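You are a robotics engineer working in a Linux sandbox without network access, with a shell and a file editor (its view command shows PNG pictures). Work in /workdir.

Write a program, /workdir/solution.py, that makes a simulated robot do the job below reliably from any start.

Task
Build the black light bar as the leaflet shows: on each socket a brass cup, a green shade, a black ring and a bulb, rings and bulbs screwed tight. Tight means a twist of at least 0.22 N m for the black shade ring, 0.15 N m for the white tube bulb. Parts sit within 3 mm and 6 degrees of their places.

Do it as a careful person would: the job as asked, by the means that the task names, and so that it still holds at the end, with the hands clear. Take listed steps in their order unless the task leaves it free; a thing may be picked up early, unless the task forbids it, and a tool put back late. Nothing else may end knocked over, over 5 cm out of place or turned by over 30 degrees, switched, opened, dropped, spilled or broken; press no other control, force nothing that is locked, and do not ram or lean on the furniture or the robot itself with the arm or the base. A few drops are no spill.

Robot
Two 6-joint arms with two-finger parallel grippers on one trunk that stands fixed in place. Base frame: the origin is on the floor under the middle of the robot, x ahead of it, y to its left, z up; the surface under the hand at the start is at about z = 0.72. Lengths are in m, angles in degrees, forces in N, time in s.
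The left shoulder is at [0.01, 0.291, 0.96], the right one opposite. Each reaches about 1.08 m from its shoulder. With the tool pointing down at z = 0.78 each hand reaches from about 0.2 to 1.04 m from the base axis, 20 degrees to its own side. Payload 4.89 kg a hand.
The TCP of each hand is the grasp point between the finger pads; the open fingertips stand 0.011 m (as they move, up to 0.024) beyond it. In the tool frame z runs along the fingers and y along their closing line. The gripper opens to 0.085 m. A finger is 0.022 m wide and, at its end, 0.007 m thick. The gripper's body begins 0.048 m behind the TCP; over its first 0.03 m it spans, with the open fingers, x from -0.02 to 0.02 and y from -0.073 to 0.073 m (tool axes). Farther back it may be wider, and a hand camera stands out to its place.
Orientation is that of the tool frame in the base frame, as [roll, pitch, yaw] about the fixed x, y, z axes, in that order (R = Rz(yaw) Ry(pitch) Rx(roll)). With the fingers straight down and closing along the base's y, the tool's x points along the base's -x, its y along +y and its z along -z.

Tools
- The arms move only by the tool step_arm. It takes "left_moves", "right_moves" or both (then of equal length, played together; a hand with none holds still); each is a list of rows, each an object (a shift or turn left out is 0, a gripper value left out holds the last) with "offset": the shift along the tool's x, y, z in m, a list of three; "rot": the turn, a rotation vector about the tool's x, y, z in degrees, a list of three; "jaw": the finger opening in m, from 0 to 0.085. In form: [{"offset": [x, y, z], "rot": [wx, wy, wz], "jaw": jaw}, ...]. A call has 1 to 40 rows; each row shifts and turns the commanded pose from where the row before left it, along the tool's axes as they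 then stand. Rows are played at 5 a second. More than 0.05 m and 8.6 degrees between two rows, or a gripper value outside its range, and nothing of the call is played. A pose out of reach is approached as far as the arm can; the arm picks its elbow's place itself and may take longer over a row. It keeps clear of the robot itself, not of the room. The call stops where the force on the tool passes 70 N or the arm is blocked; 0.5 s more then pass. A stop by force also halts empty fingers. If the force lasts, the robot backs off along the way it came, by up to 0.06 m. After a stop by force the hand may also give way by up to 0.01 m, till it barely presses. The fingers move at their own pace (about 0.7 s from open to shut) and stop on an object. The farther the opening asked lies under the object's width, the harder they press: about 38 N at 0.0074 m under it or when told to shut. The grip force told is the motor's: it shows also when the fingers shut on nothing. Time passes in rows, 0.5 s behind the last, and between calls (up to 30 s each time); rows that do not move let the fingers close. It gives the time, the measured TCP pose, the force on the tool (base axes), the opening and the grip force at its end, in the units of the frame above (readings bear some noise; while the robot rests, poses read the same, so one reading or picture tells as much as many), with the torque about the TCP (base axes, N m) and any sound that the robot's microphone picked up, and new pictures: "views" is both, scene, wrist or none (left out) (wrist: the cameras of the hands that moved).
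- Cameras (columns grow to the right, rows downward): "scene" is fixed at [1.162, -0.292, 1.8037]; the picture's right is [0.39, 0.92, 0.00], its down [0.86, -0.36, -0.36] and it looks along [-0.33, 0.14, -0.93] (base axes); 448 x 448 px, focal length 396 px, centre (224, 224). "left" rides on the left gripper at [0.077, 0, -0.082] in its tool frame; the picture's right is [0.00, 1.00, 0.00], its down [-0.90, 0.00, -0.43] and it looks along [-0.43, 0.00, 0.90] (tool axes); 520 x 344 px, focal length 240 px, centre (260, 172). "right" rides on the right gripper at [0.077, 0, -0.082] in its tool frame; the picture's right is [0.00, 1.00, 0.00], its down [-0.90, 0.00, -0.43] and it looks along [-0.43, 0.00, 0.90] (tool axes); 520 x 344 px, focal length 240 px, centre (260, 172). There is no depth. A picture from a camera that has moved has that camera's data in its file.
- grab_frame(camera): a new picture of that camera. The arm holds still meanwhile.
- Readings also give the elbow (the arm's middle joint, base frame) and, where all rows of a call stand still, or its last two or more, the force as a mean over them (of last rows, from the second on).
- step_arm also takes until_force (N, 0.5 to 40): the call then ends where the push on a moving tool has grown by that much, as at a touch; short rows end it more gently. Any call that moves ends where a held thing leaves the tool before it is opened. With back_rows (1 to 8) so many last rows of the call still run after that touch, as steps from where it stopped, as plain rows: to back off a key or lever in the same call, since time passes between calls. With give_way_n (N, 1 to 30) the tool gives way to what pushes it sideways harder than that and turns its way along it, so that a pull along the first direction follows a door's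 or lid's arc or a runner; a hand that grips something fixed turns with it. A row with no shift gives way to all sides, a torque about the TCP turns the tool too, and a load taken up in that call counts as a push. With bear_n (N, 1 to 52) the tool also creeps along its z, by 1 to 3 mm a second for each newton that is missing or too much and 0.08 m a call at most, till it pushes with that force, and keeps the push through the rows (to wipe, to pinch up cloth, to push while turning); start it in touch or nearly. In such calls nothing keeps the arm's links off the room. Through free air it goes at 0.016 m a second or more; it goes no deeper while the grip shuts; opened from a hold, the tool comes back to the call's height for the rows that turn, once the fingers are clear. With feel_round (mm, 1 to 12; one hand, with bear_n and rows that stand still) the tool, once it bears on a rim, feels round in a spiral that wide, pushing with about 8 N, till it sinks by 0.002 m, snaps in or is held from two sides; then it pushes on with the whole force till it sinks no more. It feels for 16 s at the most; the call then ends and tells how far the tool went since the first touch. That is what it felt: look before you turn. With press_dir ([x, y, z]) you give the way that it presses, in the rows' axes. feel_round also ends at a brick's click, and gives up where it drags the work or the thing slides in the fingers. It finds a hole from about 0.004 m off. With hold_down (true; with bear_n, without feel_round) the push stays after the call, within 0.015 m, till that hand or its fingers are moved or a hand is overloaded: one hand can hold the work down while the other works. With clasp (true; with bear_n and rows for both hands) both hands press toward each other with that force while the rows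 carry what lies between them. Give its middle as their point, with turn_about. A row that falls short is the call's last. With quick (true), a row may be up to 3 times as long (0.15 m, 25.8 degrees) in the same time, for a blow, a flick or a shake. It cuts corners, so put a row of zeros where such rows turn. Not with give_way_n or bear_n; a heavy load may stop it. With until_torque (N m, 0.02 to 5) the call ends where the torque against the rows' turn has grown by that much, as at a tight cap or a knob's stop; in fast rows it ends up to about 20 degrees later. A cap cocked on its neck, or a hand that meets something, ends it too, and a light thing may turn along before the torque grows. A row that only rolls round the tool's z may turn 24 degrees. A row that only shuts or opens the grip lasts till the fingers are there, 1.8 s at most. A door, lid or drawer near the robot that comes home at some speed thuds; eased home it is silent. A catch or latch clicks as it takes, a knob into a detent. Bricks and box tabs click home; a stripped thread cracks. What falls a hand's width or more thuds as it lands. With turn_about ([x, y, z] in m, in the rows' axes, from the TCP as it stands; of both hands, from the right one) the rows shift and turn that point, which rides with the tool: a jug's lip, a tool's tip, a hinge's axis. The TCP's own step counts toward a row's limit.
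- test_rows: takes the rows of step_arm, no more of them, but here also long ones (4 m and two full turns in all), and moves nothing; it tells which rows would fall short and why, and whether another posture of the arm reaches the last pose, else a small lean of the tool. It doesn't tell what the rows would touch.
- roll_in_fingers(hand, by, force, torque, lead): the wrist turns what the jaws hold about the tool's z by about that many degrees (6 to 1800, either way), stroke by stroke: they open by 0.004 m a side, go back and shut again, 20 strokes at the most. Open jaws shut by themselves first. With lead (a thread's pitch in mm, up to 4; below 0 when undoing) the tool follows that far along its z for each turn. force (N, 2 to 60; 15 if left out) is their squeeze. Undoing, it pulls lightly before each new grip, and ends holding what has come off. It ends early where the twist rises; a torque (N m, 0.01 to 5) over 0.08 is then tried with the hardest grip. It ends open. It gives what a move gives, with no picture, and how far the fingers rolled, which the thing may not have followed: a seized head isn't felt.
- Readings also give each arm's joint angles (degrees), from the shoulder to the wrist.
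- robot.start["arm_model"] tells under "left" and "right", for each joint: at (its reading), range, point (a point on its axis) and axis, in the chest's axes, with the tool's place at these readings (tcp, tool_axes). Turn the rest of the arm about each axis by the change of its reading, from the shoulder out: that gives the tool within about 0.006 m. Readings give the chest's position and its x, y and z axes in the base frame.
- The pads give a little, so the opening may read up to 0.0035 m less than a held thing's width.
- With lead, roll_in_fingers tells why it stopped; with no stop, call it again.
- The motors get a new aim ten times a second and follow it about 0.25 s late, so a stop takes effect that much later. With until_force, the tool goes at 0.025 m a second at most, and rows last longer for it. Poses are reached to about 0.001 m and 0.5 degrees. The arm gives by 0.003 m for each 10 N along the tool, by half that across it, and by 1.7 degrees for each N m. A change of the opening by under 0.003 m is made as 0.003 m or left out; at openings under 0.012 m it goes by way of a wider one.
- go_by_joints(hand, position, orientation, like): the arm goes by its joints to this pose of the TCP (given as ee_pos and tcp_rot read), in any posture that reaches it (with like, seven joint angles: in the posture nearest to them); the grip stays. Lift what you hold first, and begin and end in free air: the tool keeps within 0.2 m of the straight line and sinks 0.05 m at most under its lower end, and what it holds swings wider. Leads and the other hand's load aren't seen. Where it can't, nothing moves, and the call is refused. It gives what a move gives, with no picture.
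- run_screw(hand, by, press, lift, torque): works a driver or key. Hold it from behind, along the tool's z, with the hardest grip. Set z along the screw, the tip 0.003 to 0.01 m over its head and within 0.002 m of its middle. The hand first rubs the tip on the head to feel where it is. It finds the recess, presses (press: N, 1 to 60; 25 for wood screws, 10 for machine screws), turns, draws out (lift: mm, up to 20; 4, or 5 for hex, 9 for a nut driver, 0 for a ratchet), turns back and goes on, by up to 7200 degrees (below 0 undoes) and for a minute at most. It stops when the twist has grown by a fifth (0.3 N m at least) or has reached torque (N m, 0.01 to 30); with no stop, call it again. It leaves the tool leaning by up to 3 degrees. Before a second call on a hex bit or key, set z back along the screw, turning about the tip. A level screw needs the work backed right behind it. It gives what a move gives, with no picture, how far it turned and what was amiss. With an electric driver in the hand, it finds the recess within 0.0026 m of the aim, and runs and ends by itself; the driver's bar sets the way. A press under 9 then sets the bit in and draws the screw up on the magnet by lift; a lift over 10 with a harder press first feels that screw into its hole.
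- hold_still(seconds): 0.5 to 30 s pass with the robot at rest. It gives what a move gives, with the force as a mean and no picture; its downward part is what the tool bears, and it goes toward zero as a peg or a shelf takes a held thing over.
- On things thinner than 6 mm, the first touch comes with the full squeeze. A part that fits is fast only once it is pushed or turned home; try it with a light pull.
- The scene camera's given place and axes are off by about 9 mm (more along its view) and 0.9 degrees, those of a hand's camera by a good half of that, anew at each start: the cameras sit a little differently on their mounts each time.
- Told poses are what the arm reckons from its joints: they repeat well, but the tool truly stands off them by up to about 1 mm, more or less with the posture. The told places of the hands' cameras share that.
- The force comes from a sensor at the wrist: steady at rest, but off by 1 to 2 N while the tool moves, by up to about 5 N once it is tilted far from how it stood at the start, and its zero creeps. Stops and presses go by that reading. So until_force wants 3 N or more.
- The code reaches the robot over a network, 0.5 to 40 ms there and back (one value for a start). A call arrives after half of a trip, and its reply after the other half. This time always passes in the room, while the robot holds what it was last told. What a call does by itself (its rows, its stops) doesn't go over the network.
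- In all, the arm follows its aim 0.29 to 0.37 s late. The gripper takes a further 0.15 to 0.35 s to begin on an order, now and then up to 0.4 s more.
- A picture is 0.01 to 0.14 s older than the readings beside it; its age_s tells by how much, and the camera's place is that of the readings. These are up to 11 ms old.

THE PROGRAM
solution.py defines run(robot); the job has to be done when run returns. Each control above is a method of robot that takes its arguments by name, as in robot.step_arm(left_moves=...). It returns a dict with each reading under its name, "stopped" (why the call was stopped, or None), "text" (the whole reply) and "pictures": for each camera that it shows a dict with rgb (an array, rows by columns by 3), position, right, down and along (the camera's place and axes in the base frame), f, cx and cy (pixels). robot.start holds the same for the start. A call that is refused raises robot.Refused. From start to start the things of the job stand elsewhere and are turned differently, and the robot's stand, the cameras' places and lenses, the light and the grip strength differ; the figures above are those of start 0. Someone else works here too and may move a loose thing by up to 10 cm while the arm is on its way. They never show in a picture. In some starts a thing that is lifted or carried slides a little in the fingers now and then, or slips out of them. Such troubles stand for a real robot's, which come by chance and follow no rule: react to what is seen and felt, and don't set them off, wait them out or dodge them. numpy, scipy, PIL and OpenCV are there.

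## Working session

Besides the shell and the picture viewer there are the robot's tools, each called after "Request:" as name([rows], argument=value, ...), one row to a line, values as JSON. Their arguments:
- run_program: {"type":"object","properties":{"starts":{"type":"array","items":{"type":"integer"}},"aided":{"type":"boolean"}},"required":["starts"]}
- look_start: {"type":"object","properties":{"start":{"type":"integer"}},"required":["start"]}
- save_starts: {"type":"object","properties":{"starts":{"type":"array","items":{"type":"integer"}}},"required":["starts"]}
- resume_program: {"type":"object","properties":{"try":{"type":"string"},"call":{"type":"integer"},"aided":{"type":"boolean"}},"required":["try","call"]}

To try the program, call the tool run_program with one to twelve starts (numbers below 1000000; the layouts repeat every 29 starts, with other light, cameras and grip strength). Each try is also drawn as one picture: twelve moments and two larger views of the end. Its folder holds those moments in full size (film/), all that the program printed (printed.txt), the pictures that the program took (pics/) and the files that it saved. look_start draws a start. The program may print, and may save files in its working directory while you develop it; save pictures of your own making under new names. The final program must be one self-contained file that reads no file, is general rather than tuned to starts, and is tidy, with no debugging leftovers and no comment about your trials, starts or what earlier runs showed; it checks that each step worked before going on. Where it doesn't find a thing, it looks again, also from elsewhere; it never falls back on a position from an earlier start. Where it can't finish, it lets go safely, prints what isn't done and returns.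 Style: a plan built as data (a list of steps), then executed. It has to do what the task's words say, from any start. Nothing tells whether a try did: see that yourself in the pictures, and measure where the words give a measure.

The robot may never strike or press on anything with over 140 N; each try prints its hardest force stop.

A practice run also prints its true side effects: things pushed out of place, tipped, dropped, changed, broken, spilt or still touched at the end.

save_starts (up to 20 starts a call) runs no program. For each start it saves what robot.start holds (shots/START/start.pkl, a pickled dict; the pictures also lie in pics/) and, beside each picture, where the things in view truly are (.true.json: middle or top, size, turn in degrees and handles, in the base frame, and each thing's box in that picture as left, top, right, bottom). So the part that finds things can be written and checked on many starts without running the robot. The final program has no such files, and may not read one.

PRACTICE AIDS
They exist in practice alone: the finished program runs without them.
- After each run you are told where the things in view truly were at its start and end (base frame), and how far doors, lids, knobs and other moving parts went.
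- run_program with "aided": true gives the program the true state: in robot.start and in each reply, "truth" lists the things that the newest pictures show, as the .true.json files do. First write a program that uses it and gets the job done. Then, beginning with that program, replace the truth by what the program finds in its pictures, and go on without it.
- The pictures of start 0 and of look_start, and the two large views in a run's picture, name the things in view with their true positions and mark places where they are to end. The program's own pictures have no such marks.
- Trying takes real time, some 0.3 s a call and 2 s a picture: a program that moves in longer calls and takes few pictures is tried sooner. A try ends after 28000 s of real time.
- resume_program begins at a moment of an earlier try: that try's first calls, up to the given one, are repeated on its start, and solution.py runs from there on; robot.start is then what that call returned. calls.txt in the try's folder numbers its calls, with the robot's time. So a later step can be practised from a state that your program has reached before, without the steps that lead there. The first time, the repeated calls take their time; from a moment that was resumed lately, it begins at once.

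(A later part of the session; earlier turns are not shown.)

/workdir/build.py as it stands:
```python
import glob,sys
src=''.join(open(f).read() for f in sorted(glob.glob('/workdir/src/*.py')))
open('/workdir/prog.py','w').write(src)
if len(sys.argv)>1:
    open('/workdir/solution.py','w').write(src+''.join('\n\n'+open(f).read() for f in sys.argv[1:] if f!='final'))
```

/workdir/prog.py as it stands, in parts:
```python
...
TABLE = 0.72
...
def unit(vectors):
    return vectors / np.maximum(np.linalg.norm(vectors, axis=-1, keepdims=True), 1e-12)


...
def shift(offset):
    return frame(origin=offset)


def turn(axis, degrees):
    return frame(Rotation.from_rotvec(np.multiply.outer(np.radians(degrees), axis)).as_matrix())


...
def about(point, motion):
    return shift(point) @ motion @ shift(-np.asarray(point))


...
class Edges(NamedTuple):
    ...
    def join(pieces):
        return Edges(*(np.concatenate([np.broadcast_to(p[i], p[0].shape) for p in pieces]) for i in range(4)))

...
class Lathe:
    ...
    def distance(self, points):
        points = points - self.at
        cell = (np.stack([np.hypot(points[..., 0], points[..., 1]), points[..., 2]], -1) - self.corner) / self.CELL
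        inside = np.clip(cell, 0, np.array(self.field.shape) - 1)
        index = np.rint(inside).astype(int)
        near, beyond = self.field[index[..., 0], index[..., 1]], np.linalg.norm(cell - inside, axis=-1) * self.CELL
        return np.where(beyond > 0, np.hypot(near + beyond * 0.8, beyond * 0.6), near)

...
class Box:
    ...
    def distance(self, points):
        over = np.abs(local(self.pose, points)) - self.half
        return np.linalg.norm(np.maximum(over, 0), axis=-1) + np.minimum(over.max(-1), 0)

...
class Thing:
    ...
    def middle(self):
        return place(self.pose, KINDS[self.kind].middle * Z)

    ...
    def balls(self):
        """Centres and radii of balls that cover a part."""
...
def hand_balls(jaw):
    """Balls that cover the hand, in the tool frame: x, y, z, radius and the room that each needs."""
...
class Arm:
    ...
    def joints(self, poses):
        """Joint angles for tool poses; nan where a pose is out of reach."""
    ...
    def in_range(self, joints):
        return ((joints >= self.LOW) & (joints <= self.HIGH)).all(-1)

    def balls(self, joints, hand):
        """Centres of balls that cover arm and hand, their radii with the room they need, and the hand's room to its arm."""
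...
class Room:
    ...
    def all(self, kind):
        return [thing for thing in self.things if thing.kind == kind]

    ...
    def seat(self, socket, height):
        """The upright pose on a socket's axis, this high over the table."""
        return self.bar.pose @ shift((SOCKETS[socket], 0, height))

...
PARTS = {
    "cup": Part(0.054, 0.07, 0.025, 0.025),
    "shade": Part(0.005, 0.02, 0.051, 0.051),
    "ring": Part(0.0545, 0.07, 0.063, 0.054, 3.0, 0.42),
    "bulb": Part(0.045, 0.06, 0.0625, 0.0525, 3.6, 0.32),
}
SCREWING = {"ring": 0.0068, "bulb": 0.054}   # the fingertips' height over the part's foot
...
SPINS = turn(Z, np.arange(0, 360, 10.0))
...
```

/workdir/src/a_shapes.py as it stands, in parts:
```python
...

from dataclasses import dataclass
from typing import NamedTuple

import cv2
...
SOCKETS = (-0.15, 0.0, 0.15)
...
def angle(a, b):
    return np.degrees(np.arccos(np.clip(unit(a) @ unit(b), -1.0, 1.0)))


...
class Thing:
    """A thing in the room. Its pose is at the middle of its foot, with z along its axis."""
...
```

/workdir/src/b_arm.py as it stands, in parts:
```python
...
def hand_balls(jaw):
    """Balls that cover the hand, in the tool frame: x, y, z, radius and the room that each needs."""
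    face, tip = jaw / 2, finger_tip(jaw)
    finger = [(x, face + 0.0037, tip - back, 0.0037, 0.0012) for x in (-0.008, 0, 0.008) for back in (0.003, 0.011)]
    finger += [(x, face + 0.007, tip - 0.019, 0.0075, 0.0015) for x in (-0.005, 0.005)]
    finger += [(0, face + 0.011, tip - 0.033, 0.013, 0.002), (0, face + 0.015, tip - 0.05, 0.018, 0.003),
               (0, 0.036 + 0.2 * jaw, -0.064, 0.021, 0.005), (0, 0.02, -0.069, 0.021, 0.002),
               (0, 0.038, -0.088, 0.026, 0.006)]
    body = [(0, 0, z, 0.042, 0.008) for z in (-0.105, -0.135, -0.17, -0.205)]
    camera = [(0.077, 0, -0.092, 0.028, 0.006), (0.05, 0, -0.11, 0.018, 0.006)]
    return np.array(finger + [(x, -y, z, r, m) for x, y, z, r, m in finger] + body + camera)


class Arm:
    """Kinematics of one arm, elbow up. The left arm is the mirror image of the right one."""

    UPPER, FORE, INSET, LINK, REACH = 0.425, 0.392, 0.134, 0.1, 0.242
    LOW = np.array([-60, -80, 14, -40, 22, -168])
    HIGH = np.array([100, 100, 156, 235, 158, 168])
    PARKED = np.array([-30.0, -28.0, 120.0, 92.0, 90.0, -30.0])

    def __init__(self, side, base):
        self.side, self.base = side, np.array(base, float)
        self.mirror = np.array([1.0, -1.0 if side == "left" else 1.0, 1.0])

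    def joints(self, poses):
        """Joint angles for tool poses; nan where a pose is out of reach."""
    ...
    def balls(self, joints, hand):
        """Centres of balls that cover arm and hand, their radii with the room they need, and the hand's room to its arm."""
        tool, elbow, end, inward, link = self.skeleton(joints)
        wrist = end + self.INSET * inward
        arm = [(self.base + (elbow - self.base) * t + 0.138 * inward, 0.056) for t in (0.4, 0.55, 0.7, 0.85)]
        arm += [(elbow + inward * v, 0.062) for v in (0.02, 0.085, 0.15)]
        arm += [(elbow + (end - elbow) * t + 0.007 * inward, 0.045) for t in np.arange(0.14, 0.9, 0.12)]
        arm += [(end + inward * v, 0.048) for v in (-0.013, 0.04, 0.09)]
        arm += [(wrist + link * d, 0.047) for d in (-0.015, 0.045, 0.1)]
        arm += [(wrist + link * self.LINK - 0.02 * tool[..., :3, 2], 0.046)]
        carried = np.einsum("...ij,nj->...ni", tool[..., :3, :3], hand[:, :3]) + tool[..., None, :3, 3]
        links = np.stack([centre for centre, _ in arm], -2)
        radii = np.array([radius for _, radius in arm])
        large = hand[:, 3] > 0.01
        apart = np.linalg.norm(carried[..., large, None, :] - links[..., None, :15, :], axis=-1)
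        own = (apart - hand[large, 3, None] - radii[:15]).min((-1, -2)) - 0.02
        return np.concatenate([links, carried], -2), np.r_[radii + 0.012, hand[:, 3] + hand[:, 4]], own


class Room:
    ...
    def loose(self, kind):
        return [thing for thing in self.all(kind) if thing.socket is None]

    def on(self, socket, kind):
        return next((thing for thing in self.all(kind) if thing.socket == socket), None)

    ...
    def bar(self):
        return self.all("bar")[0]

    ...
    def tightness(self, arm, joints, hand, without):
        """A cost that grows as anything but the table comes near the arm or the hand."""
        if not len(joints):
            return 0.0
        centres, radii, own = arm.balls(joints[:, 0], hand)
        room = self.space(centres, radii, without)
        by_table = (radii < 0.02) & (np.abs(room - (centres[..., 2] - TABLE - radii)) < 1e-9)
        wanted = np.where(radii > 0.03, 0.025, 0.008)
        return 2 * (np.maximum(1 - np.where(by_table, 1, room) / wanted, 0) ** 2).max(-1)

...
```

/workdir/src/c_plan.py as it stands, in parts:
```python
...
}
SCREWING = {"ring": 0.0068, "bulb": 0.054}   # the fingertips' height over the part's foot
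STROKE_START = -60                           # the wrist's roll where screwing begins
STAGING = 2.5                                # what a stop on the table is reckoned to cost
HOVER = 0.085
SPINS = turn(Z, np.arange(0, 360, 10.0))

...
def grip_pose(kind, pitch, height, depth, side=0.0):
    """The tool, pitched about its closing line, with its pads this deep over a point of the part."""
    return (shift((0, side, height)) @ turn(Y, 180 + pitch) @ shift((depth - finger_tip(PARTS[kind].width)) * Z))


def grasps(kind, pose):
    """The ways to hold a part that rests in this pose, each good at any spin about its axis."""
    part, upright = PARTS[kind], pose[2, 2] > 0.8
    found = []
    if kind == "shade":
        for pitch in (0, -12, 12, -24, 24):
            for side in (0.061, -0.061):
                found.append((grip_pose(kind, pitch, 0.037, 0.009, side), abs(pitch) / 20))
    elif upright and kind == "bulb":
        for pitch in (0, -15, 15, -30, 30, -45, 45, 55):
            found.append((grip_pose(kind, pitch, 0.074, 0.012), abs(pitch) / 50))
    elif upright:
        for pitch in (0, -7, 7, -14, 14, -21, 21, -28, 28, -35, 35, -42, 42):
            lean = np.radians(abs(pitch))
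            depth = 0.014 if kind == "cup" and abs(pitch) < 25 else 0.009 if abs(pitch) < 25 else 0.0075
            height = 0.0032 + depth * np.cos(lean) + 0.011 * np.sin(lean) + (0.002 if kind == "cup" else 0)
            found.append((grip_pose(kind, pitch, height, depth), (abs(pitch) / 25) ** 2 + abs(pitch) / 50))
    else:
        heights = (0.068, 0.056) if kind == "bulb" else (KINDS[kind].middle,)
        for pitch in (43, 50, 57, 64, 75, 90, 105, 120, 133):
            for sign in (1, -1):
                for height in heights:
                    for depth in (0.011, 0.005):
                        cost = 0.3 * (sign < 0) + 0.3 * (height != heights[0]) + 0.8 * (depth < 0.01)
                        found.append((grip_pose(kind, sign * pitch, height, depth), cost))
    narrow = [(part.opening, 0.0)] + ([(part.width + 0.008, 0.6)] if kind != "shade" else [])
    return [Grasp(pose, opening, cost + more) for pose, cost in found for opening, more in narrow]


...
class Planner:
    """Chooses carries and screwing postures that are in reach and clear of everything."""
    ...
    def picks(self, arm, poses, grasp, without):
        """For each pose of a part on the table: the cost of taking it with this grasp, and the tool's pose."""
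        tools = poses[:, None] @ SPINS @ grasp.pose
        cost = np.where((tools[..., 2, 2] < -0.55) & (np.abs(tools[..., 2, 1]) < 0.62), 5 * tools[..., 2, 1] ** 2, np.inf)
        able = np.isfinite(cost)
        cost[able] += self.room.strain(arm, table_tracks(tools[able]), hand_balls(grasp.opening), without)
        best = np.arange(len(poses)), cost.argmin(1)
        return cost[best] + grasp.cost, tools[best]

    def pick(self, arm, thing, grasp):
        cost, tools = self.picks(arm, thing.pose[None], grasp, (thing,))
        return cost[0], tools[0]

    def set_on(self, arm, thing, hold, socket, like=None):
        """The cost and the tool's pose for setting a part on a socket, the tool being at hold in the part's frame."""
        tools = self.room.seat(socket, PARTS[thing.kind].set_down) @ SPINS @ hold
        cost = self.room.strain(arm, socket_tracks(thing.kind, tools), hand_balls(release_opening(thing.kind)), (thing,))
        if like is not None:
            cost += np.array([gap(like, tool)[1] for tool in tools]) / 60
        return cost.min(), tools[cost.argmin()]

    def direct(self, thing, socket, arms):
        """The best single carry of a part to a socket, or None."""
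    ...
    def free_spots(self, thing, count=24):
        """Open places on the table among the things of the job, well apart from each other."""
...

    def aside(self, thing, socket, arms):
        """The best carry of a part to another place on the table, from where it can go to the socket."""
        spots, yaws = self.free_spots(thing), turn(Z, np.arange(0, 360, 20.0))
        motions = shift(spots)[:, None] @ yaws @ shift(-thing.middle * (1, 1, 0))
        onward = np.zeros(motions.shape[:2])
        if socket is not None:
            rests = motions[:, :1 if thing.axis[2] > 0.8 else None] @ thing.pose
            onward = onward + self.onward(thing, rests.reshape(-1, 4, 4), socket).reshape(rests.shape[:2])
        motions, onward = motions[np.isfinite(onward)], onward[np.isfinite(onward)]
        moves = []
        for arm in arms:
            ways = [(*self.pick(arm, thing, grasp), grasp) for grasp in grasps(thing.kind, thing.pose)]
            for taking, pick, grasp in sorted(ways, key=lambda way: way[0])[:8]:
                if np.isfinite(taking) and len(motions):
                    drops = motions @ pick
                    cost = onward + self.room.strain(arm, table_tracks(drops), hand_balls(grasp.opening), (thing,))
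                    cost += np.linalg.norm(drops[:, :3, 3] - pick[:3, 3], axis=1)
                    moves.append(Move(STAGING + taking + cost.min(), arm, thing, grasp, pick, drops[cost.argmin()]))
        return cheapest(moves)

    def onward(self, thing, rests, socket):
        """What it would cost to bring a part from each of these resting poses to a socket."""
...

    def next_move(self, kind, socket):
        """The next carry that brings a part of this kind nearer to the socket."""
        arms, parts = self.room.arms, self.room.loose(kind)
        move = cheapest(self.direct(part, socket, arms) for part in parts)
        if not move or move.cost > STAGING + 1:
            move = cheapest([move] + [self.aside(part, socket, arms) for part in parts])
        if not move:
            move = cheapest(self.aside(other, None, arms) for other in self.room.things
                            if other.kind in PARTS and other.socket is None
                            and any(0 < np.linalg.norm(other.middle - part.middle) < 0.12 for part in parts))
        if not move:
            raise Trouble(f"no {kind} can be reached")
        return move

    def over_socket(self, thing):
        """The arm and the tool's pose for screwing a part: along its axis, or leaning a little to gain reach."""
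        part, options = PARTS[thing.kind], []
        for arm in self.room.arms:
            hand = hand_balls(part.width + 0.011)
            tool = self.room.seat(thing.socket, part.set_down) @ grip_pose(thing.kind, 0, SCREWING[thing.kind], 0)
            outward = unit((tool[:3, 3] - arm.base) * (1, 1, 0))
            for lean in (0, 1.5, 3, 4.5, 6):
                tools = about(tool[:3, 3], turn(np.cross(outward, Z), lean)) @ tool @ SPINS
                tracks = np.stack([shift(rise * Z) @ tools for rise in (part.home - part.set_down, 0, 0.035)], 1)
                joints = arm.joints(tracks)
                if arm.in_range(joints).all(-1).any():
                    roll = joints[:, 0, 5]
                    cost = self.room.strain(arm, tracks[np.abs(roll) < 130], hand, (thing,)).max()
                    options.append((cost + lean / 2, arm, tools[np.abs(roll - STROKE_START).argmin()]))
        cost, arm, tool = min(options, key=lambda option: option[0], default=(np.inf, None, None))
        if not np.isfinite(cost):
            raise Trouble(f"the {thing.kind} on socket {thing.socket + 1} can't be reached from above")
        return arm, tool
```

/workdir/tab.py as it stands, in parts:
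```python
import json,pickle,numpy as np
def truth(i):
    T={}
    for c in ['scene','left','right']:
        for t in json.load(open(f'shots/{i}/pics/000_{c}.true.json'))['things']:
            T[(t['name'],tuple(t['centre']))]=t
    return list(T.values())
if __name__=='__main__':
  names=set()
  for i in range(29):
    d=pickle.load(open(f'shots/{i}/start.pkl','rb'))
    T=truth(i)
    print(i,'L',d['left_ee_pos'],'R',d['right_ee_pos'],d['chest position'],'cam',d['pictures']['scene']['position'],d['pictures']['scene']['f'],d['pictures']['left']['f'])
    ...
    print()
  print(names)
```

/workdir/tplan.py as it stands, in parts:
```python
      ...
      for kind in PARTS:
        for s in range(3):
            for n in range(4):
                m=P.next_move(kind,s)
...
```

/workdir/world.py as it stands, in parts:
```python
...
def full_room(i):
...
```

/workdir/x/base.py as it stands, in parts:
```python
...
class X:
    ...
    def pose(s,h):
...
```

```bash
cd /workdir && cat >> world.py <<'EOF'
def why(room,arm,tool,hand,without=()):
    q=arm.joints(tool)
    if not arm.in_range(q): return f'range {np.round(q)}'
    c,r,own=arm.balls(q,hand);res=[(own,'own',-1),]
    def add(d,name): k=int(np.argmin(d));res.append((d[k],name,k-19))
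    add(c[:,2]-TABLE-r,'table')
    for n,b in enumerate(room.bounds): add(b.distance(c)-r,f'bound{n}')
    for t in room.things:
        if t not in without: add(t.distance(c)-r,t.kind)
    res.sort(key=lambda x:x[0])
    return f'{np.round(q)} '+' '.join(f'{n}:{k}:{d*1000:.1f}' for d,n,k in res[:3])
EOF
cat > t1.py <<'EOF'
from world import *
for i in (0,22,8):
    room=full_room(i);P=Planner(room)
    for kind in ('cup','shade'):
        for s,t in enumerate(room.all(kind)): t.socket=s;t.pose=room.seat(s,PARTS[kind].home)
    t=room.all('ring')[0];t.socket=2;part=PARTS['ring'];t.pose=room.seat(2,part.set_down)
    for arm in room.arms:
        tool=room.seat(2,part.set_down)@grip_pose('ring',0,SCREWING['ring'],0)
        outward=unit((tool[:3,3]-arm.base)*(1,1,0))
        for lean in (1.5,3,4.5):
            tools=about(tool[:3,3],turn(np.cross(outward,Z),lean))@tool@SPINS
            for k in (0,9,18):
                print(i,arm.side,lean,k,why(room,arm,shift(-.009*Z)@tools[k],hand_balls(.0655),(t,)))
EOF
python3 t1.py
```

```text
0 left 1.5 0 [ 16.  77.  15.  94.  90. 106.] shade:11:-0.3 bar:4:12.6 cup:4:13.0
0 left 1.5 9 [16. 77. 15. 94. 90. 16.] shade:11:0.4 bar:4:13.1 cup:4:13.7
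0 left 1.5 18 [ 16.  77.  15.  94.  90. -74.] shade:24:-0.3 bar:17:12.6 cup:17:13.0
0 left 3 0 [ 16.  74.  21.  98.  90. 106.] shade:11:-2.1 bar:4:12.1 cup:4:12.3
0 left 3 9 [16. 74. 21. 98. 90. 16.] shade:11:-0.3 bar:4:12.6 cup:4:13.0
0 left 3 18 [ 16.  74.  21.  98.  90. -74.] shade:24:-2.1 bar:17:12.1 cup:17:12.3
0 left 4.5 0 [ 16.  72.  26. 102.  89. 106.] shade:11:-3.2 cup:2:11.4 bar:4:12.1
0 left 4.5 9 [ 16.  72.  26. 102.  89.  16.] shade:11:-1.0 bar:4:12.6 cup:6:12.9
0 left 4.5 18 [ 16.  72.  26. 102.  89. -74.] shade:24:-3.2 cup:19:11.4 bar:17:12.1
0 right 1.5 0 range [ 21.  nan  nan  nan  90. -69.]
0 right 1.5 9 range [21. nan nan nan 90. 21.]
0 right 1.5 18 range [ 21.  nan  nan  nan  90. 111.]
0 right 3 0 range [ 21.  nan  nan  nan  90. -69.]
0 right 3 9 range [21. nan nan nan 90. 21.]
0 right 3 18 range [ 21.  nan  nan  nan  90. 111.]
0 right 4.5 0 range [ 20.  nan  nan  nan  89. -69.]
0 right 4.5 9 range [20. nan nan nan 89. 21.]
0 right 4.5 18 range [ 20.  nan  nan  nan  89. 111.]
22 left 1.5 0 range [ 22.  nan  nan  nan  90. 112.]
22 left 1.5 9 range [22. nan nan nan 90. 22.]
22 left 1.5 18 range [ 22.  nan  nan  nan  90. -68.]
22 left 3 0 range [ 22.  nan  nan  nan  90. 112.]
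22 left 3 9 range [22. nan nan nan 90. 22.]
22 left 3 18 range [ 22.  nan  nan  nan  90. -68.]
22 left 4.5 0 range [ 22.  nan  nan  nan  89. 112.]
22 left 4.5 9 range [22. nan nan nan 89. 22.]
22 left 4.5 18 range [ 22.  nan  nan  nan  89. -68.]
22 right 1.5 0 [ 15.  74.  22.  97.  90. -75.] shade:11:-0.3 bar:4:12.6 cup:4:13.0
22 right 1.5 9 [15. 74. 22. 97. 90. 15.] shade:24:0.4 bar:4:13.1 cup:17:13.7
22 right 1.5 18 [ 15.  74.  22.  97.  90. 105.] shade:24:-0.3 bar:17:12.6 cup:17:13.0
22 right 3 0 [ 15.  72.  27. 101.  90. -75.] shade:11:-2.1 cup:4:11.9 bar:4:12.1
22 right 3 9 [ 15.  72.  27. 101.  90.  15.] shade:24:-0.3 bar:17:12.6 cup:17:13.4
22 right 3 18 [ 15.  72.  27. 101.  90. 105.] shade:24:-2.1 cup:17:11.9 bar:17:12.1
22 right 4.5 0 [ 15.  70.  30. 105.  89. -75.] shade:11:-3.2 cup:6:11.4 bar:4:12.1
22 right 4.5 9 [ 15.  70.  30. 105.  89.  15.] shade:24:-1.0 bar:17:12.6 cup:19:12.9
22 right 4.5 18 [ 15.  70.  30. 105.  89. 105.] shade:24:-3.2 cup:15:11.4 bar:17:12.1
8 left 1.5 0 [ 16.  77.  15.  94.  90. 106.] shade:11:-0.3 bar:4:12.6 cup:4:13.0
8 left 1.5 9 [16. 77. 15. 94. 90. 16.] shade:11:0.4 bar:4:13.1 cup:4:13.7
8 left 1.5 18 [ 16.  77.  15.  94.  90. -74.] shade:24:-0.3 bar:17:12.6 cup:17:13.0
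8 left 3 0 [ 16.  74.  21.  98.  90. 106.] shade:11:-2.1 bar:4:12.1 cup:4:12.3
8 left 3 9 [16. 74. 21. 98. 90. 16.] shade:11:-0.3 bar:4:12.6 cup:4:13.0
8 left 3 18 [ 16.  74.  21.  98.  90. -74.] shade:24:-2.1 bar:17:12.1 cup:17:12.3
8 left 4.5 0 [ 16.  72.  26. 102.  89. 106.] shade:11:-3.2 cup:2:11.4 bar:4:12.1
8 left 4.5 9 [ 16.  72.  26. 102.  89.  16.] shade:11:-1.0 bar:4:12.6 cup:6:12.9
8 left 4.5 18 [ 16.  72.  26. 102.  89. -74.] shade:24:-3.2 cup:19:11.4 bar:17:12.1
8 right 1.5 0 range [ 21.  nan  nan  nan  90. -69.]
8 right 1.5 9 range [21. nan nan nan 90. 21.]
8 right 1.5 18 range [ 21.  nan  nan  nan  90. 111.]
8 right 3 0 range [ 21.  nan  nan  nan  90. -69.]
8 right 3 9 range [21. nan nan nan 90. 21.]
8 right 3 18 range [ 21.  nan  nan  nan  90. 111.]
8 right 4.5 0 range [ 21.  nan  nan  nan  89. -69.]
8 right 4.5 9 range [21. nan nan nan 89. 21.]
8 right 4.5 18 range [ 21.  nan  nan  nan  89. 111.]
```

```bash
cd /workdir && python3 - <<'EOF'
s=open('src/c_plan.py').read()
s=s.replace('"ring": 0.0068','"ring": 0.0075').replace("hand_balls(part.width + 0.011)","hand_balls(part.width + 0.008)")
old=s[s.index("    def next_move"):s.index("        if not move or move.cost > STAGING + 1:")]
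s=s.replace(old,'''    def next_move(self, kind, socket):
        """The next carry that brings a part of this kind nearer to the socket, with the other sockets in mind."""
        arms, parts = self.room.arms, self.room.loose(kind)
        later = [other for other in range(len(SOCKETS)) if other != socket and not self.room.on(other, kind)]
        moves = {(part, goal): self.direct(part, goal, arms) for part in parts for goal in [socket] + later}
        cost = {key: min(move.cost, 2 * STAGING) if move else 2 * STAGING for key, move in moves.items()}
        orders = [order for order in permutations(parts) if order and moves[order[0], socket]]
        order = min(orders, key=lambda order: sum(cost[key] for key in zip(order, [socket] + later)), default=None)
        move = order and moves[order[0], socket]
''')
open('src/c_plan.py','w').write(s)
s=open('src/a_shapes.py').read()
s=s.replace("from dataclasses import dataclass\n","from dataclasses import dataclass\nfrom itertools import permutations\n")
open('src/a_shapes.py','w').write(s)
s=open('src/b_arm.py').read()
s=s.replace("tip - 0.05, 0.018, 0.003)","tip - 0.05, 0.018, 0.0012)").replace("[-60, -80, 14,","[-60, -80, 12,")
open('src/b_arm.py','w').write(s)
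EOF
python3 build.py; export OMP_NUM_THREADS=1; (python3 tplan.py 0 1 7 8 > v/p1.txt 2>&1 &  python3 tplan.py 10 20 22 25 > v/p2.txt 2>&1; wait); cat v/p1.txt v/p2.txt
cat > t1.py <<'EOF'
from world import *
for i in (1,25):
    room=full_room(i);P=Planner(room)
    for kind in ('cup','shade','ring'):
        for s,t in enumerate(room.all(kind)): t.socket=s;t.pose=room.seat(s,PARTS[kind].home)
    print(room.bar.pose[:3,3])
    for t in room.all('bulb'):
        print(i,t.middle,t.axis)
        for arm in room.arms:
            for g in grasps('bulb',t.pose):
                c,tool=P.pick(arm,t,g)
                if np.isfinite(c): print('   ',arm.side,round(angle(g.pose[:3,2],-Z)),round(c,1),end=';')
        print()
EOF
python3 t1.py | cut -c1-300
```

```text
0 19s cR0.2/0 cR0.8/14 cR2.1/28 sR0.0/0 sR0.0/0 sL0.0/0 rR0.9/0[r0] rR1.1/7[r0] rR1.6/14[l3] bL3.3/18* bR0.4/36[r0] bL1.5/31[r0] !!! no bulb can be reached
1 10s cR0.2/0 cR0.4/7 cR0.4/7 sR0.0/0 sR0.0/0 sR0.0/0 rR0.7/0[r0] rR2.4/0[r0] rR1.3/14[r0] bR0.0/0[r0] bL0.3/36[r0] !!! no bulb can be reached
7 16s cR0.2/0 cR0.8/14 cR3.5/28 sR0.0/0 sR0.0/0 sL0.0/0 rR0.9/0[r0] rR2.2/21[r0] rR2.2/21[l3] bR0.6/30[r0] bL3.4/12* bR0.4/36[r0] !!! no bulb can be reached
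8 7s cR0.2/0 cR0.4/7 cR1.6/21 sR0.0/0 sR0.0/0 sL0.0/0 rR1.0/7[r0] rR2.1/14[r0] !!! no ring can be reached
10 8s cR0.2/0 cR2.0/28 cR1.4/21 sR0.0/0 sR0.0/0 sL0.0/0 rR1.2/7[r0] rR1.0/7[r0] !!! no ring can be reached
20 9s cR0.2/0 cR0.4/7 cR1.2/21 sR0.0/0 sR0.0/0 sL0.0/0 rR1.4/14[r0] rR1.3/14[r0] rR2.1/21[l3] bL1.8/37[r0] bL0.4/29[r0] bL1.0/31[l5]
22 17s cR0.4/7 cR0.6/7 cR1.1/14 sR0.0/0 sR0.0/0 sR0.0/0 rR0.8/0[r0] rR0.9/0[r0] rR4.6/28[r1] bL3.2/27* bR0.4/36[r0] bL2.2/31[r0] !!! no bulb can be reached
25 15s cR0.2/0 cR0.2/0 cR0.4/7 sR0.0/0 sR0.0/0 sR0.0/0 rR1.0/7[r0] rR1.0/0[r0] rR1.7/14[r0] bL1.6/31[r0] bL3.9/29* bL0.4/36[r0] !!! no bulb can be reached
[ 0.85 -0.21  0.72]
1 [ 0.965 -0.082  0.742] [-0.7537 -0.6552 -0.0523]

1 [0.764 0.078 0.775] [0. 0. 1.]
    left 0 0.0;    left 0 0.6;    left 15 0.3;    left 15 0.9;    left 15 0.3;    left 15 0.9;    left 30 0.6;    left 30 1.2;    left 30 0.6;    left 30 1.2;    left 45 0.9;    left 45 1.5;    left 45 0.9;    left 45 1.5;    left 55 1.4;    left 55 2.0;    right 0 0.0;    right 0 0.6;    right 15 0
1 [0.688 0.188 0.742] [ 0.7869  0.6148 -0.0523]
    left 43 0.5;    left 43 1.1;    left 43 1.3;    left 43 1.9;    left 43 0.8;    left 43 1.4;    left 43 1.6;    left 43 2.2;    left 50 1.1;    left 50 1.7;    left 50 1.5;    left 50 2.1;    left 50 1.3;    left 50 1.9;    left 50 1.7;    left 50 2.3;    left 50 0.4;    left 50 1.0;    left 50 
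[ 0.85 -0.16  0.72]
25 [0.946 0.189 0.742] [-0.0349 -0.998  -0.0523]
    left 75 2.9;    left 75 3.8;    left 75 3.1;    left 75 4.1;    left 90 1.7;    left 90 1.9;    left 90 1.9;    left 90 2.4;    left 90 2.0;    left 90 2.2;    left 90 2.1;    left 90 2.7;    left 105 2.5;    left 105 2.9;    left 105 2.9;    left 105 2.5;    left 105 0.8;    left 105 1.4;    le
25 [ 0.96  -0.009  0.742] [-0.9646  0.2585 -0.0523]

25 [0.819 0.268 0.742] [ 0.9912  0.1217 -0.0523]
    left 64 1.1;    left 64 1.7;    left 64 2.1;    left 64 2.7;    left 64 1.1;    left 64 1.7;    left 64 2.0;    left 64 2.6;    left 75 0.7;    left 75 1.3;    left 75 1.6;    left 75 2.2;    left 75 0.8;    left 75 1.4;    left 75 1.7;    left 75 2.3;    left 75 0.3;    left 75 0.9;    left 75 
```

```bash
cd /workdir && cat > t1.py <<'EOF'
from world import *
for i in (8,10,0):
    room=full_room(i);P=Planner(room)
    for kind in ('cup','shade'):
        for s,t in enumerate(room.all(kind)): t.socket=s;t.pose=room.seat(s,PARTS[kind].home)
    t=room.all('ring')[0]
    print(room.bar.pose[:3,3],[x.middle for x in room.all('ring')])
    for arm in room.arms:
        print(arm.side,[(round(np.degrees(np.arctan2(g.pose[0,2],-g.pose[2,2]))),round(P.set_on(arm,t,g.pose,2)[0],1)) for g in grasps('ring',t.pose)[::2]])
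        for t in room.all('ring'):
            print('  pick',[(round(np.degrees(np.arctan2(g.pose[0,2],-g.pose[2,2]))),round(P.pick(arm,t,g)[0],1)) for g in grasps('ring',t.pose)[::2] if np.isfinite(P.pick(arm,t,g)[0])])
    print(P.free_spots(t)[:,:2].T)
EOF
python3 t1.py | sed 's/np.float64//g' | cut -c1-300
```

```text
[ 0.9  -0.11  0.72] [array([ 0.857, -0.507,  0.728]), array([ 0.599, -0.378,  0.728]), array([ 1.003, -0.289,  0.728])]
left [(0, (inf)), (7, (0.9)), (-7, (1.3)), (14, (0.7)), (-14, (0.9)), (21, (1.0)), (-21, (1.1)), (28, (1.2)), (-28, (1.3)), (35, (1.8)), (-35, (1.9)), (42, (inf)), (-42, (inf))]
  pick []
  pick []
  pick []
right [(0, (inf)), (7, (inf)), (-7, (inf)), (14, (1.0)), (-14, (1.4)), (21, (1.0)), (-21, (1.2)), (28, (1.2)), (-28, (1.4)), (35, (1.8)), (-35, (2.0)), (42, (inf)), (-42, (inf))]
  pick [(14, (1.4)), (-14, (1.4)), (21, (1.2)), (-21, (1.2)), (28, (1.8)), (-28, (1.9)), (35, (2.7)), (-35, (2.7)), (42, (4.6)), (-42, (3.9))]
  pick [(0, (1.6)), (7, (0.3)), (-7, (0.6)), (14, (0.6)), (-14, (0.6)), (21, (1.1)), (-21, (1.1)), (28, (1.8)), (-28, (1.8)), (35, (2.7)), (-35, (2.7)), (42, (4.6)), (-42, (3.7))]
  pick []
[[ 0.749  0.749  0.749  0.949  0.749  0.749  0.749  0.809  0.749  0.749  0.869  0.769  0.689  0.689  0.789  0.709  0.789  0.689  0.989  0.689  0.809  0.809  0.809  0.809]
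 [-0.397  0.003 -0.057 -0.417  0.063 -0.117 -0.337 -0.397 -0.177 -0.237 -0.397 -0.457 -0.417 -0.357 -0.297  0.103  0.103  0.043 -0.337 -0.017  0.023 -0.077 -0.137 -0.197]]
[ 0.9  -0.11  0.72] [array([ 0.562, -0.49 ,  0.728]), array([ 0.951, -0.394,  0.728]), array([ 1.005, -0.11 ,  0.728])]
left [(0, (inf)), (7, (0.9)), (-7, (1.3)), (14, (0.7)), (-14, (0.9)), (21, (1.0)), (-21, (1.1)), (28, (1.2)), (-28, (1.3)), (35, (1.8)), (-35, (1.9)), (42, (inf)), (-42, (inf))]
  pick []
  pick []
  pick []
right [(0, (inf)), (7, (inf)), (-7, (inf)), (14, (1.0)), (-14, (1.4)), (21, (1.0)), (-21, (1.2)), (28, (1.2)), (-28, (1.4)), (35, (1.8)), (-35, (2.0)), (42, (inf)), (-42, (inf))]
  pick [(7, (0.5)), (-7, (0.6)), (14, (0.6)), (-14, (0.7)), (21, (1.1)), (-21, (1.2)), (28, (1.8)), (-28, (1.8)), (35, (2.7)), (-35, (2.7)), (42, (4.6)), (-42, (3.7))]
  pick [(0, (0.3)), (7, (0.3)), (-7, (0.4)), (14, (0.7)), (-14, (0.9)), (21, (1.4)), (-21, (1.7)), (28, (2.0)), (-28, (2.3)), (35, (3.3)), (-35, (3.7)), (42, (4.6)), (-42, (4.4))]
  pick []
[[ 0.772  0.732  0.832  0.732  0.732  0.732  0.732  0.732  0.732  0.812  0.732  0.892  0.952  0.692  0.672  0.872  0.772  0.772  0.772  0.772  0.792  0.692  0.692  0.692]
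 [-0.472 -0.412 -0.512 -0.512 -0.352 -0.092 -0.172 -0.252 -0.012 -0.432  0.048 -0.532 -0.532 -0.452 -0.392 -0.472 -0.052 -0.132 -0.292 -0.212 -0.372 -0.312 -0.212 -0.132]]
[ 0.9  -0.11  0.72] [array([ 0.806, -0.475,  0.728]), array([ 0.725, -0.391,  0.728]), array([ 0.978, -0.413,  0.728])]
left [(0, (inf)), (7, (0.9)), (-7, (1.3)), (14, (0.7)), (-14, (0.9)), (21, (1.0)), (-21, (1.1)), (28, (1.2)), (-28, (1.3)), (35, (1.8)), (-35, (1.9)), (42, (inf)), (-42, (inf))]
  pick []
  pick []
  pick []
right [(0, (inf)), (7, (inf)), (-7, (inf)), (14, (1.0)), (-14, (1.4)), (21, (1.0)), (-21, (1.2)), (28, (1.2)), (-28, (1.4)), (35, (1.8)), (-35, (2.0)), (42, (inf)), (-42, (inf))]
  pick [(7, (0.7)), (-7, (0.8)), (14, (0.6)), (-14, (0.6)), (21, (1.1)), (-21, (1.2)), (28, (1.8)), (-28, (1.8)), (35, (2.7)), (-35, (2.7)), (42, (4.6)), (-42, (3.7))]
  pick [(0, (0.0)), (7, (0.2)), (-7, (0.2)), (14, (0.6)), (-14, (0.6)), (21, (1.1)), (-21, (1.1)), (28, (1.8)), (-28, (1.8)), (35, (2.7)), (-35, (2.7)), (42, (4.6)), (-42, (3.7))]
  pick [(7, (0.3)), (-7, (0.7)), (14, (0.6)), (-14, (0.9)), (21, (1.1)), (-21, (1.3)), (28, (1.8)), (-28, (2.3)), (35, (2.8)), (-35, (3.4)), (42, (4.6)), (-42, (4.8))]
[[ 0.963  0.943  0.743  0.743  0.743  0.923  0.743  0.763  0.703  0.703  0.763  0.783  0.903  0.823  0.963  0.883  0.763  0.863  0.803  0.803  0.803  0.803  1.003  0.863]
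 [-0.459 -0.519 -0.159 -0.239 -0.099 -0.419 -0.039  0.041 -0.279 -0.499 -0.299 -0.199 -0.479 -0.379 -0.379 -0.379  0.101  0.281  0.001 -0.059 -0.139 -0.259 -0.119 -0.519]]
```

```bash
cd /workdir && python3 - <<'EOF'
s=open('src/c_plan.py').read()
s=s.replace('''    def aside(self, thing, socket, arms):
        """The best carry of a part to another place on the table, from where it can go to the socket."""
''','''    def aside(self, thing, socket, arms, later=None):
        """The best carry of a part to another place on the table, from where it can later go to the socket."""
''').replace("onward = onward + self.onward(thing,","onward = onward + (later or self).onward(thing,")
s=s.replace('''    def over_socket(self''','''    def early_move(self):
        """A carry that takes a part from where the shades, once they are on, would bar the way to it; or None."""
        room = copy(self.room)
        room.things = [thing for thing in room.things if thing.kind != "shade"]
        room.things += [Thing("shade", room.seat(socket, PARTS["shade"].home), socket) for socket in range(len(SOCKETS))]
        later, parts = Planner(room), room.loose("ring") + room.loose("bulb")
        for part in parts:
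            cost = min(later.picks(arm, part.pose[None], grasp, parts)[0][0] - grasp.cost / 2
                       for arm in room.arms for grasp in grasps(part.kind, part.pose))
            move = self.aside(part, 1, room.arms, later) if cost > STAGING else None
            if move and move.cost < cost + 2 * STAGING:
                return move
        return None

    def over_socket(self''')
open('src/c_plan.py','w').write(s)
s=open('src/a_shapes.py').read()
s=s.replace("from dataclasses import dataclass\n","from copy import copy\nfrom dataclasses import dataclass\n")
open('src/a_shapes.py','w').write(s)
s=open('tplan.py').read()
s=s.replace('''        for s in range(3):
''','''        for n in range(6 if kind=='shade' else 0):
            m=P.early_move()
            if not m: break
            m.thing.pose=m.drop@np.linalg.inv(m.grasp.pose);out.append(f"EARLY{m.thing.kind[0]}{m.arm.side[0].upper()}{m.cost:.1f}")
        for s in range(3):
''')
open('tplan.py','w').write(s)
EOF
python3 build.py; export OMP_NUM_THREADS=1; (python3 tplan.py $(seq 0 14) > v/p1.txt 2>&1 &  python3 tplan.py $(seq 15 28) > v/p2.txt 2>&1; wait); cat v/p1.txt v/p2.txt | sed -E 's/s[RL]0.0\/0 //g'
```

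```text
0 22s cR0.2/0 cR0.8/14 cR2.1/28 rR0.9/0[r0] rR1.1/7[r0] rR1.6/14[l3] bL3.3/18* bR0.4/36[r0] bL1.5/31[r0] !!! no bulb can be reached
1 12s cR0.2/0 cR0.4/7 cR0.4/7 EARLYbR3.9 rR0.7/0[r0] rR2.4/0[r0] rR1.3/14[r0] bR0.0/0[r0] bL0.3/36[r0] bR0.3/36[r0]
2 14s cR1.4/21 cR0.7/14 cR0.4/7 rR0.8/0[r0] rR1.0/7[r0] rR0.8/0[r0] bL0.6/29[r0] bL1.6/29[r0] bL0.4/29[l0]
3 13s cR0.2/0 cR0.2/0 cR0.9/14 rR2.1/14[r0] rR1.0/7[r0] rR1.3/14[l0] bL1.1/31[r0] bR0.5/15[r0] bL3.3/12* bL0.3/29[l0]
4 12s cR0.2/0 cR0.2/0 cR0.4/7 rR1.0/7[r0] rR2.2/21[r0] rR3.0/21[r0] bL1.2/29[r0] bL0.8/31[r0] bL3.5/40* bR0.3/36[r0]
5 16s cR1.3/21 cR0.2/0 cR1.3/21 rR2.1/21[r0] rR1.2/7[r0] rR0.8/0[r0] bL0.3/36[r0] bL1.0/29[r0] bR3.0/27* bL0.3/36[l0]
6 17s cL0.3/0 cL0.9/7 cL0.2/0 rL1.0/7[r0] rL2.2/21[r0] rL0.9/0[l0] bL0.2/29[l0] bR0.1/29[r0] bR3.1/27* bR0.1/29[l0]
7 18s cR0.2/0 cR0.8/14 cR3.5/28 rR0.9/0[r0] rR2.2/21[r0] rR2.2/21[l3] bR0.6/30[r0] bL3.4/12* bR0.4/36[r0] !!! no bulb can be reached
8 15s cR0.2/0 cR0.4/7 cR1.6/21 EARLYrR4.5 rR0.9/0[r0] rR1.0/7[r0] rR2.1/21[l3] bL2.1/29[r0] bL0.5/29[r0] bL3.4/12* bL0.3/43[l5]
9 13s cR0.4/7 cR0.2/0 cR0.7/14 rR1.0/7[r0] rR0.7/0[r0] rR3.1/28[l0] bL1.5/31[r0] bL2.5/31[r0] bL0.9/31[l0]
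10 21s cR0.2/0 cR2.0/28 cR1.4/21 EARLYrR7.5 rR0.8/0[r0] rR1.0/7[r0] rR1.6/14[l3] bL2.4/37[r0] bL3.5/12* bL0.3/36[r0] !!! no bulb can be reached
11 14s cL0.4/7 cL1.3/21 cL0.2/0 rL1.4/7[l0] rL0.7/0[r0] rL1.0/0[l0] bR0.0/0[l0] bR0.7/31[r0] bR0.7/31[l0]
12 16s cL0.4/7 cL1.3/21 cL0.5/7 rL1.2/7[l0] rL0.8/0[r0] rL0.7/0[l0] bL2.2/31[l0] bL0.0/29[r0] bR3.1/12* bL0.1/29[l0]
13 9s cR0.4/7 cR0.7/14 cR0.8/14 rR0.9/0[r0] rR0.8/0[r0] rR1.0/7[r0] bR0.6/29[r0] bL1.8/29[r0] bL0.4/36[r0]
14 9s cR1.6/21 cR0.2/0 cR0.2/0 rR1.5/14[r0] rR0.7/0[r0] rR2.0/7[r0] bL0.7/31[r0] bL0.3/36[r0] bL0.3/43[l0]
15 13s cR0.2/0 cR0.2/0 cR0.4/7 rR1.0/7[r0] rR3.1/28[r0] rR2.1/21[l0] bL0.3/36[r0] bL0.5/31[r0] bL1.6/31[l0]
16 14s cR0.7/14 cR0.2/0 cR2.0/28 rR0.8/0[r0] rR0.8/0[r0] rR2.2/21[r0] bL0.3/36[r0] bL0.5/37[r0] bR4.3/12* bL0.3/36[l0]
17 11s cR0.4/7 cR0.3/0 cR0.9/14 rR1.1/7[r0] rR0.9/0[r0] rR1.7/14[l0] bR0.6/30[r0] bL0.3/43[r0] bL2.3/35[l0]
18 12s cR0.2/0 cR0.2/0 cR2.0/28 rR1.9/7[r0] rR1.3/14[r0] rR2.3/21[r0] bL3.4/29[r0] bL0.4/29[r0] bL1.5/29[r0]
19 12s cL0.3/0 cL0.2/0 cL0.3/0 rL1.1/0[r0] rL1.9/14[r0] rL1.3/14[l0] bL0.3/29[l0] bR0.6/31[r0] bR0.1/29[l0]
20 11s cR0.2/0 cR0.4/7 cR1.2/21 rR1.4/14[r0] rR1.3/14[r0] rR2.1/21[l3] bL1.8/37[r0] bL0.4/29[r0] bL1.0/31[l5]
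21 16s cR0.2/0 cR0.2/0 cR0.2/0 rR1.4/14[r0] rR0.8/0[r0] rR1.4/14[r0] bL1.1/37[r0] bL2.2/31[r0] bL5.4/10* bR0.3/36[l0]
22 14s cR0.4/7 cR0.6/7 cR1.1/14 EARLYbR5.9 rR0.8/0[r0] rR0.9/0[r0] rR4.6/28[r1] bR0.4/36[r0] bL2.2/31[r0] bL0.4/29[r3]
23 10s cR1.3/21 cR0.2/0 cR0.2/0 rR0.7/0[r0] rR1.3/0[r0] rR3.4/28[r0] bL0.7/31[r0] bL0.4/29[r0] bL0.0/0[l0]
24 11s cR2.0/28 cR0.2/0 cR0.3/0 rR2.2/21[r0] rR0.8/0[r0] rR1.0/7[r0] bL0.3/29[r0] bL0.4/36[r0] bL0.3/43[l0]
25 13s cR0.2/0 cR0.2/0 cR0.4/7 EARLYbR5.5 rR1.0/7[r0] rR1.0/0[r0] rR1.7/14[r0] bR0.3/50[r0] bL1.1/31[r0] bL3.9/29* bL0.4/36[r0]
26 13s cR0.2/0 cR0.2/0 cR1.2/21 rR1.0/7[r0] rR1.4/14[r0] rR2.1/21[r0] bR2.4/35[r0] bL0.4/29[r0] bL3.5/29* bR0.3/43[r0]
27 14s cL0.2/0 cL0.3/0 cL0.6/7 rL1.3/7[r0] rL0.9/0[r0] rL2.1/21[l0] bL2.5/31[l0] bR0.7/29[r0] bR0.4/29[l0]
28 15s cR0.4/7 cR0.4/7 cR1.0/14 EARLYbR3.7 rR0.7/0[r0] rR0.7/0[r0] rR1.1/7[r0] bR0.3/43[r0] bL0.9/31[r0] bL3.3/27* bL0.3/43[r0]
```

```bash
cd /workdir && cat > t1.py <<'EOF'
from world import *
for i in (0,7,10):
    room=full_room(i);P=Planner(room)
    for kind in ('cup',):
        for s,t in enumerate(room.all(kind)): t.socket=s;t.pose=room.seat(s,PARTS[kind].home)
    for t in room.all('bulb'):
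        if t.middle[0]<.95: continue
        print(i,t.middle,t.axis)
        ok=[(round(c,1),arm.side,round(angle(g.pose[:3,2],-Z))) for arm in room.arms for g in grasps('bulb',t.pose) for c in [P.pick(arm,t,g)[0]] if np.isfinite(c)]
        print('  now',sorted(ok)[:5])
        m=P.aside(t,1,room.arms);print('  aside',m and m.cost)
        if not ok:
          for arm in room.arms:
            for g in grasps('bulb',t.pose)[::8]:
                tools=t.pose@SPINS@g.pose
                tools=tools[(tools[:,2,2]<-.55)&(abs(tools[:,2,1])<.62)]
                for tool in tools[arm.in_range(arm.joints(tools))][::2]:
                    print('    ',arm.side,round(angle(g.pose[:3,2],-Z)),round(tool[2,1],2),why(room,arm,tool,hand_balls(g.opening),(t,)))
EOF
python3 t1.py | sed 's/np.float64//g' | cut -c1-300|head -70
```

```text
0 [ 1.011 -0.039  0.742] [-0.9192 -0.3902 -0.0523]
  now []
  aside None
     left 43 -0.5 [ 24.  93.  18. 165. 109.  50.] shade:-2:-36.0 bar:32:-32.6 cup:32:-28.5
     left 43 0.5 [  24.   93.   18.  165.  109. -130.] shade:-2:-36.0 bar:24:-22.4 leaflet:-9:-21.7
     left 50 -0.5 [ 22.  89.  23. 162. 102.  50.] cup:32:-22.0 bar:11:-19.1 shade:-2:-8.9
     left 50 0.5 [  22.   89.   23.  162.  102. -130.] bar:24:-19.1 shade:-2:-8.9 table:15:-8.5
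     left 57 -0.5 [ 20.  86.  25. 157.  95.  49.] cup:32:-15.7 bar:11:-15.5 table:6:-8.2
     left 57 0.5 [  20.   86.   25.  157.   95. -131.] bar:24:-15.5 table:15:-8.2 cup:25:-8.0
     left 64 -0.5 [ 19.  86.  23. 150.  89.  49.] bar:11:-11.3 table:6:-7.8 cup:12:-7.1
     left 64 0.5 [  19.   86.   23.  150.   89. -131.] bar:24:-11.3 table:15:-7.8 cup:25:-7.1
     left 75 -0.5 [ 17.  89.  12. 135.  80.  46.] table:6:-6.9 bar:11:-4.6 cup:12:-0.4
     left 75 0.5 [  17.   89.   12.  135.   80. -134.] table:15:-6.9 bar:24:-4.6 cup:25:-0.4
     right 43 0.5 [  6.  81.  43. 173.  57.  11.] cup:32:-35.5 leaflet:-13:-34.0 bar:28:-33.3
     right 43 0.17 [ 10.  78.  47. 173.  73.  -1.] cup:32:-36.5 bar:32:-30.9 shade:-2:-10.7
     right 43 -0.17 [ 14.  78.  46. 175.  90. -13.] cup:32:-32.5 bar:32:-30.9 leaflet:-14:-8.5
     right 43 -0.5 [ 18.  83.  40. 178. 106. -26.] leaflet:-15:-42.6 shade:-2:-36.5 bar:32:-32.6
     right 43 0.17 [ 14.  78.  46. 175.  90. 167.] bar:28:-17.3 leaflet:-14:-8.5 cup:28:-3.6
     right 43 0.5 [ 18.  83.  40. 178. 106. 154.] leaflet:-15:-42.6 shade:-2:-36.5 shade:-5:-25.5
     right 50 0.5 [  6.  80.  40. 160.  56.   6.] bar:32:-37.5 cup:32:-29.5 leaflet:-13:-26.4
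     right 50 0.17 [ 10.  77.  44. 162.  74.  -3.] cup:32:-36.0 bar:32:-31.0 leaflet:-14:-1.7
     right 50 -0.17 [ 15.  77.  43. 164.  92. -13.] cup:32:-31.0 bar:32:-22.5 leaflet:-14:-0.3
     right 50 -0.5 [ 19.  82.  37. 168. 110. -23.] leaflet:-15:-38.1 cup:32:-22.0 bar:11:-19.1
     right 50 0.17 [ 15.  77.  43. 164.  92. 167.] bar:28:-5.5 leaflet:-14:-0.3 table:15:1.4
     right 50 0.5 [ 19.  82.  37. 168. 110. 157.] leaflet:-15:-38.1 bar:24:-19.1 shade:-2:-10.1
     right 57 0.5 [  6.  80.  34. 147.  55.   1.] bar:32:-33.0 leaflet:-13:-28.3 cup:32:-23.3
     right 57 0.17 [ 10.  77.  38. 150.  74.  -5.] bar:32:-35.5 cup:32:-26.1 leaflet:-14:-2.9
     right 57 -0.17 [ 15.  78.  38. 153.  94. -12.] cup:32:-24.7 bar:32:-21.5 leaflet:-15:-1.6
     right 57 -0.5 [ 20.  83.  32. 155. 113. -20.] leaflet:-15:-41.4 cup:32:-15.7 bar:11:-15.5
     right 57 0.34 [ 17.  80.  36. 154. 103. 164.] leaflet:-15:-19.5 bar:24:-6.3 table:15:-3.5
     right 64 0.5 [  6.  83.  25. 131.  55.  -4.] leaflet:-13:-46.2 bar:32:-28.0 cup:32:-15.1
     right 64 0.17 [ 10.  79.  30. 136.  75.  -7.] bar:32:-32.5 leaflet:-14:-17.7 cup:32:-10.9
     right 64 -0.17 [ 15.  80.  29. 139.  95. -11.] bar:32:-20.0 leaflet:-15:-16.5 cup:32:-10.9
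     right 64 -0.5 [ 20.  86.  22. 141. 115. -17.] leaflet:-15:-57.0 bar:11:-11.3 table:6:-7.8
     right 64 0.34 [ 18.  82.  27. 140. 105. 166.] leaflet:-15:-36.0 table:15:-3.0 bar:24:-2.7
0 [0.976 0.317 0.742] [-0.856  -0.5143 -0.0523]
  now [((0.0), 'left', 64), ((0.0), 'left', 75), ((0.2), 'left', 90), ((0.3), 'left', 64), ((0.3), 'left', 75)]
  aside 3.0994101031551184
7 [ 1.003 -0.029  0.742] [ 0.4993  0.8648 -0.0523]
  now []
  aside None
     right 120 0.5 [ 15.  83.  28. 150.  89. 127.] leaflet:-15:-43.4 bar:24:-12.8 table:15:-7.6
     right 120 -0.5 [ 15.  83.  28. 150.  89. -53.] leaflet:-15:-43.4 bar:32:-20.0 cup:32:-12.8
     right 133 0.5 [ 12.  82.  36. 164.  77. 125.] leaflet:-15:-39.8 bar:24:-17.5 table:15:-8.3
     right 133 0.17 [ 10.  84.  24. 143.  66. 133.] leaflet:-14:-56.1 bar:24:1.4 table:15:1.6
     right 133 -0.5 [ 12.  82.  36. 164.  77. -55.] leaflet:-15:-39.8 cup:32:-21.5 bar:11:-17.5
     right 133 -0.17 [ 10.  84.  24. 143.  66. -47.] leaflet:-14:-56.1 cup:32:-14.5 bar:32:-8.9
10 [1.007 0.033 0.742] [-0.1562  0.9863 -0.0523]
  now [((3.5), 'left', 57), ((3.5), 'left', 57), ((3.9), 'left', 57), ((3.9), 'left', 57), ((4.3), 'left', 50)]
  aside None
```

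```bash
cd /workdir && python3 - <<'EOF'
s=open('src/b_arm.py').read()
s=s.replace("0.138 * inward, 0.056)","0.138 * inward, 0.054)").replace("inward * v, 0.062)","inward * v, 0.059)").replace("0.007 * inward, 0.045)","0.007 * inward, 0.044)").replace("np.r_[radii + 0.012,","np.r_[radii + 0.005,")
s=s.replace("[-60, -80, 12, -40, 22, -168]","[-60, -80, 8, -40, 22, -171]").replace("158, 168]","158, 171]")
s=s.replace("wanted = np.where(radii > 0.03, 0.025, 0.008)","wanted = np.where(radii > 0.03, 0.03, 0.008)")
open('src/b_arm.py','w').write(s)
s=open('src/c_plan.py').read()
s=s.replace("np.arange(0, 360, 10.0)","np.arange(0, 360, 6.0)")
s=s.replace("for pitch in (43, 50, 57, 64, 75, 90, 105, 120, 133):","for pitch in (36, 43, 50, 57, 64, 72, 81, 90, 102, 114, 124, 133, 142):")
s=s.replace("for depth in (0.011, 0.005):","for depth in (0.011, 0.0045):")
s=s.replace("(tools[..., 2, 2] < -0.55)","(tools[..., 2, 2] < -0.5)")
s=s.replace('''        able = np.isfinite(cost)
        cost[able] += self''','''        able = np.isfinite(cost)
        cost[able] += self''')
open('src/c_plan.py','w').write(s)
EOF
python3 build.py; python3 t1.py | sed 's/np.float64//g' | cut -c1-300|grep -v "^     "
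```

```text
0 [ 1.011 -0.039  0.742] [-0.9192 -0.3902 -0.0523]
  now [((2.3), 'right', 57), ((2.8), 'right', 57), ((2.9), 'right', 57), ((3.0), 'right', 64), ((3.4), 'right', 57)]
  aside 5.703395116452889
0 [0.976 0.317 0.742] [-0.856  -0.5143 -0.0523]
  now [((0.0), 'left', 72), ((0.0), 'left', 81), ((0.1), 'left', 64), ((0.1), 'left', 90), ((0.3), 'left', 64)]
  aside 3.316177066121693
7 [ 1.003 -0.029  0.742] [ 0.4993  0.8648 -0.0523]
  now []
  aside None
10 [1.007 0.033 0.742] [-0.1562  0.9863 -0.0523]
  now [((3.4), 'left', 64), ((3.5), 'left', 64), ((3.7), 'left', 57), ((3.7), 'left', 57), ((3.8), 'left', 57)]
  aside None
```

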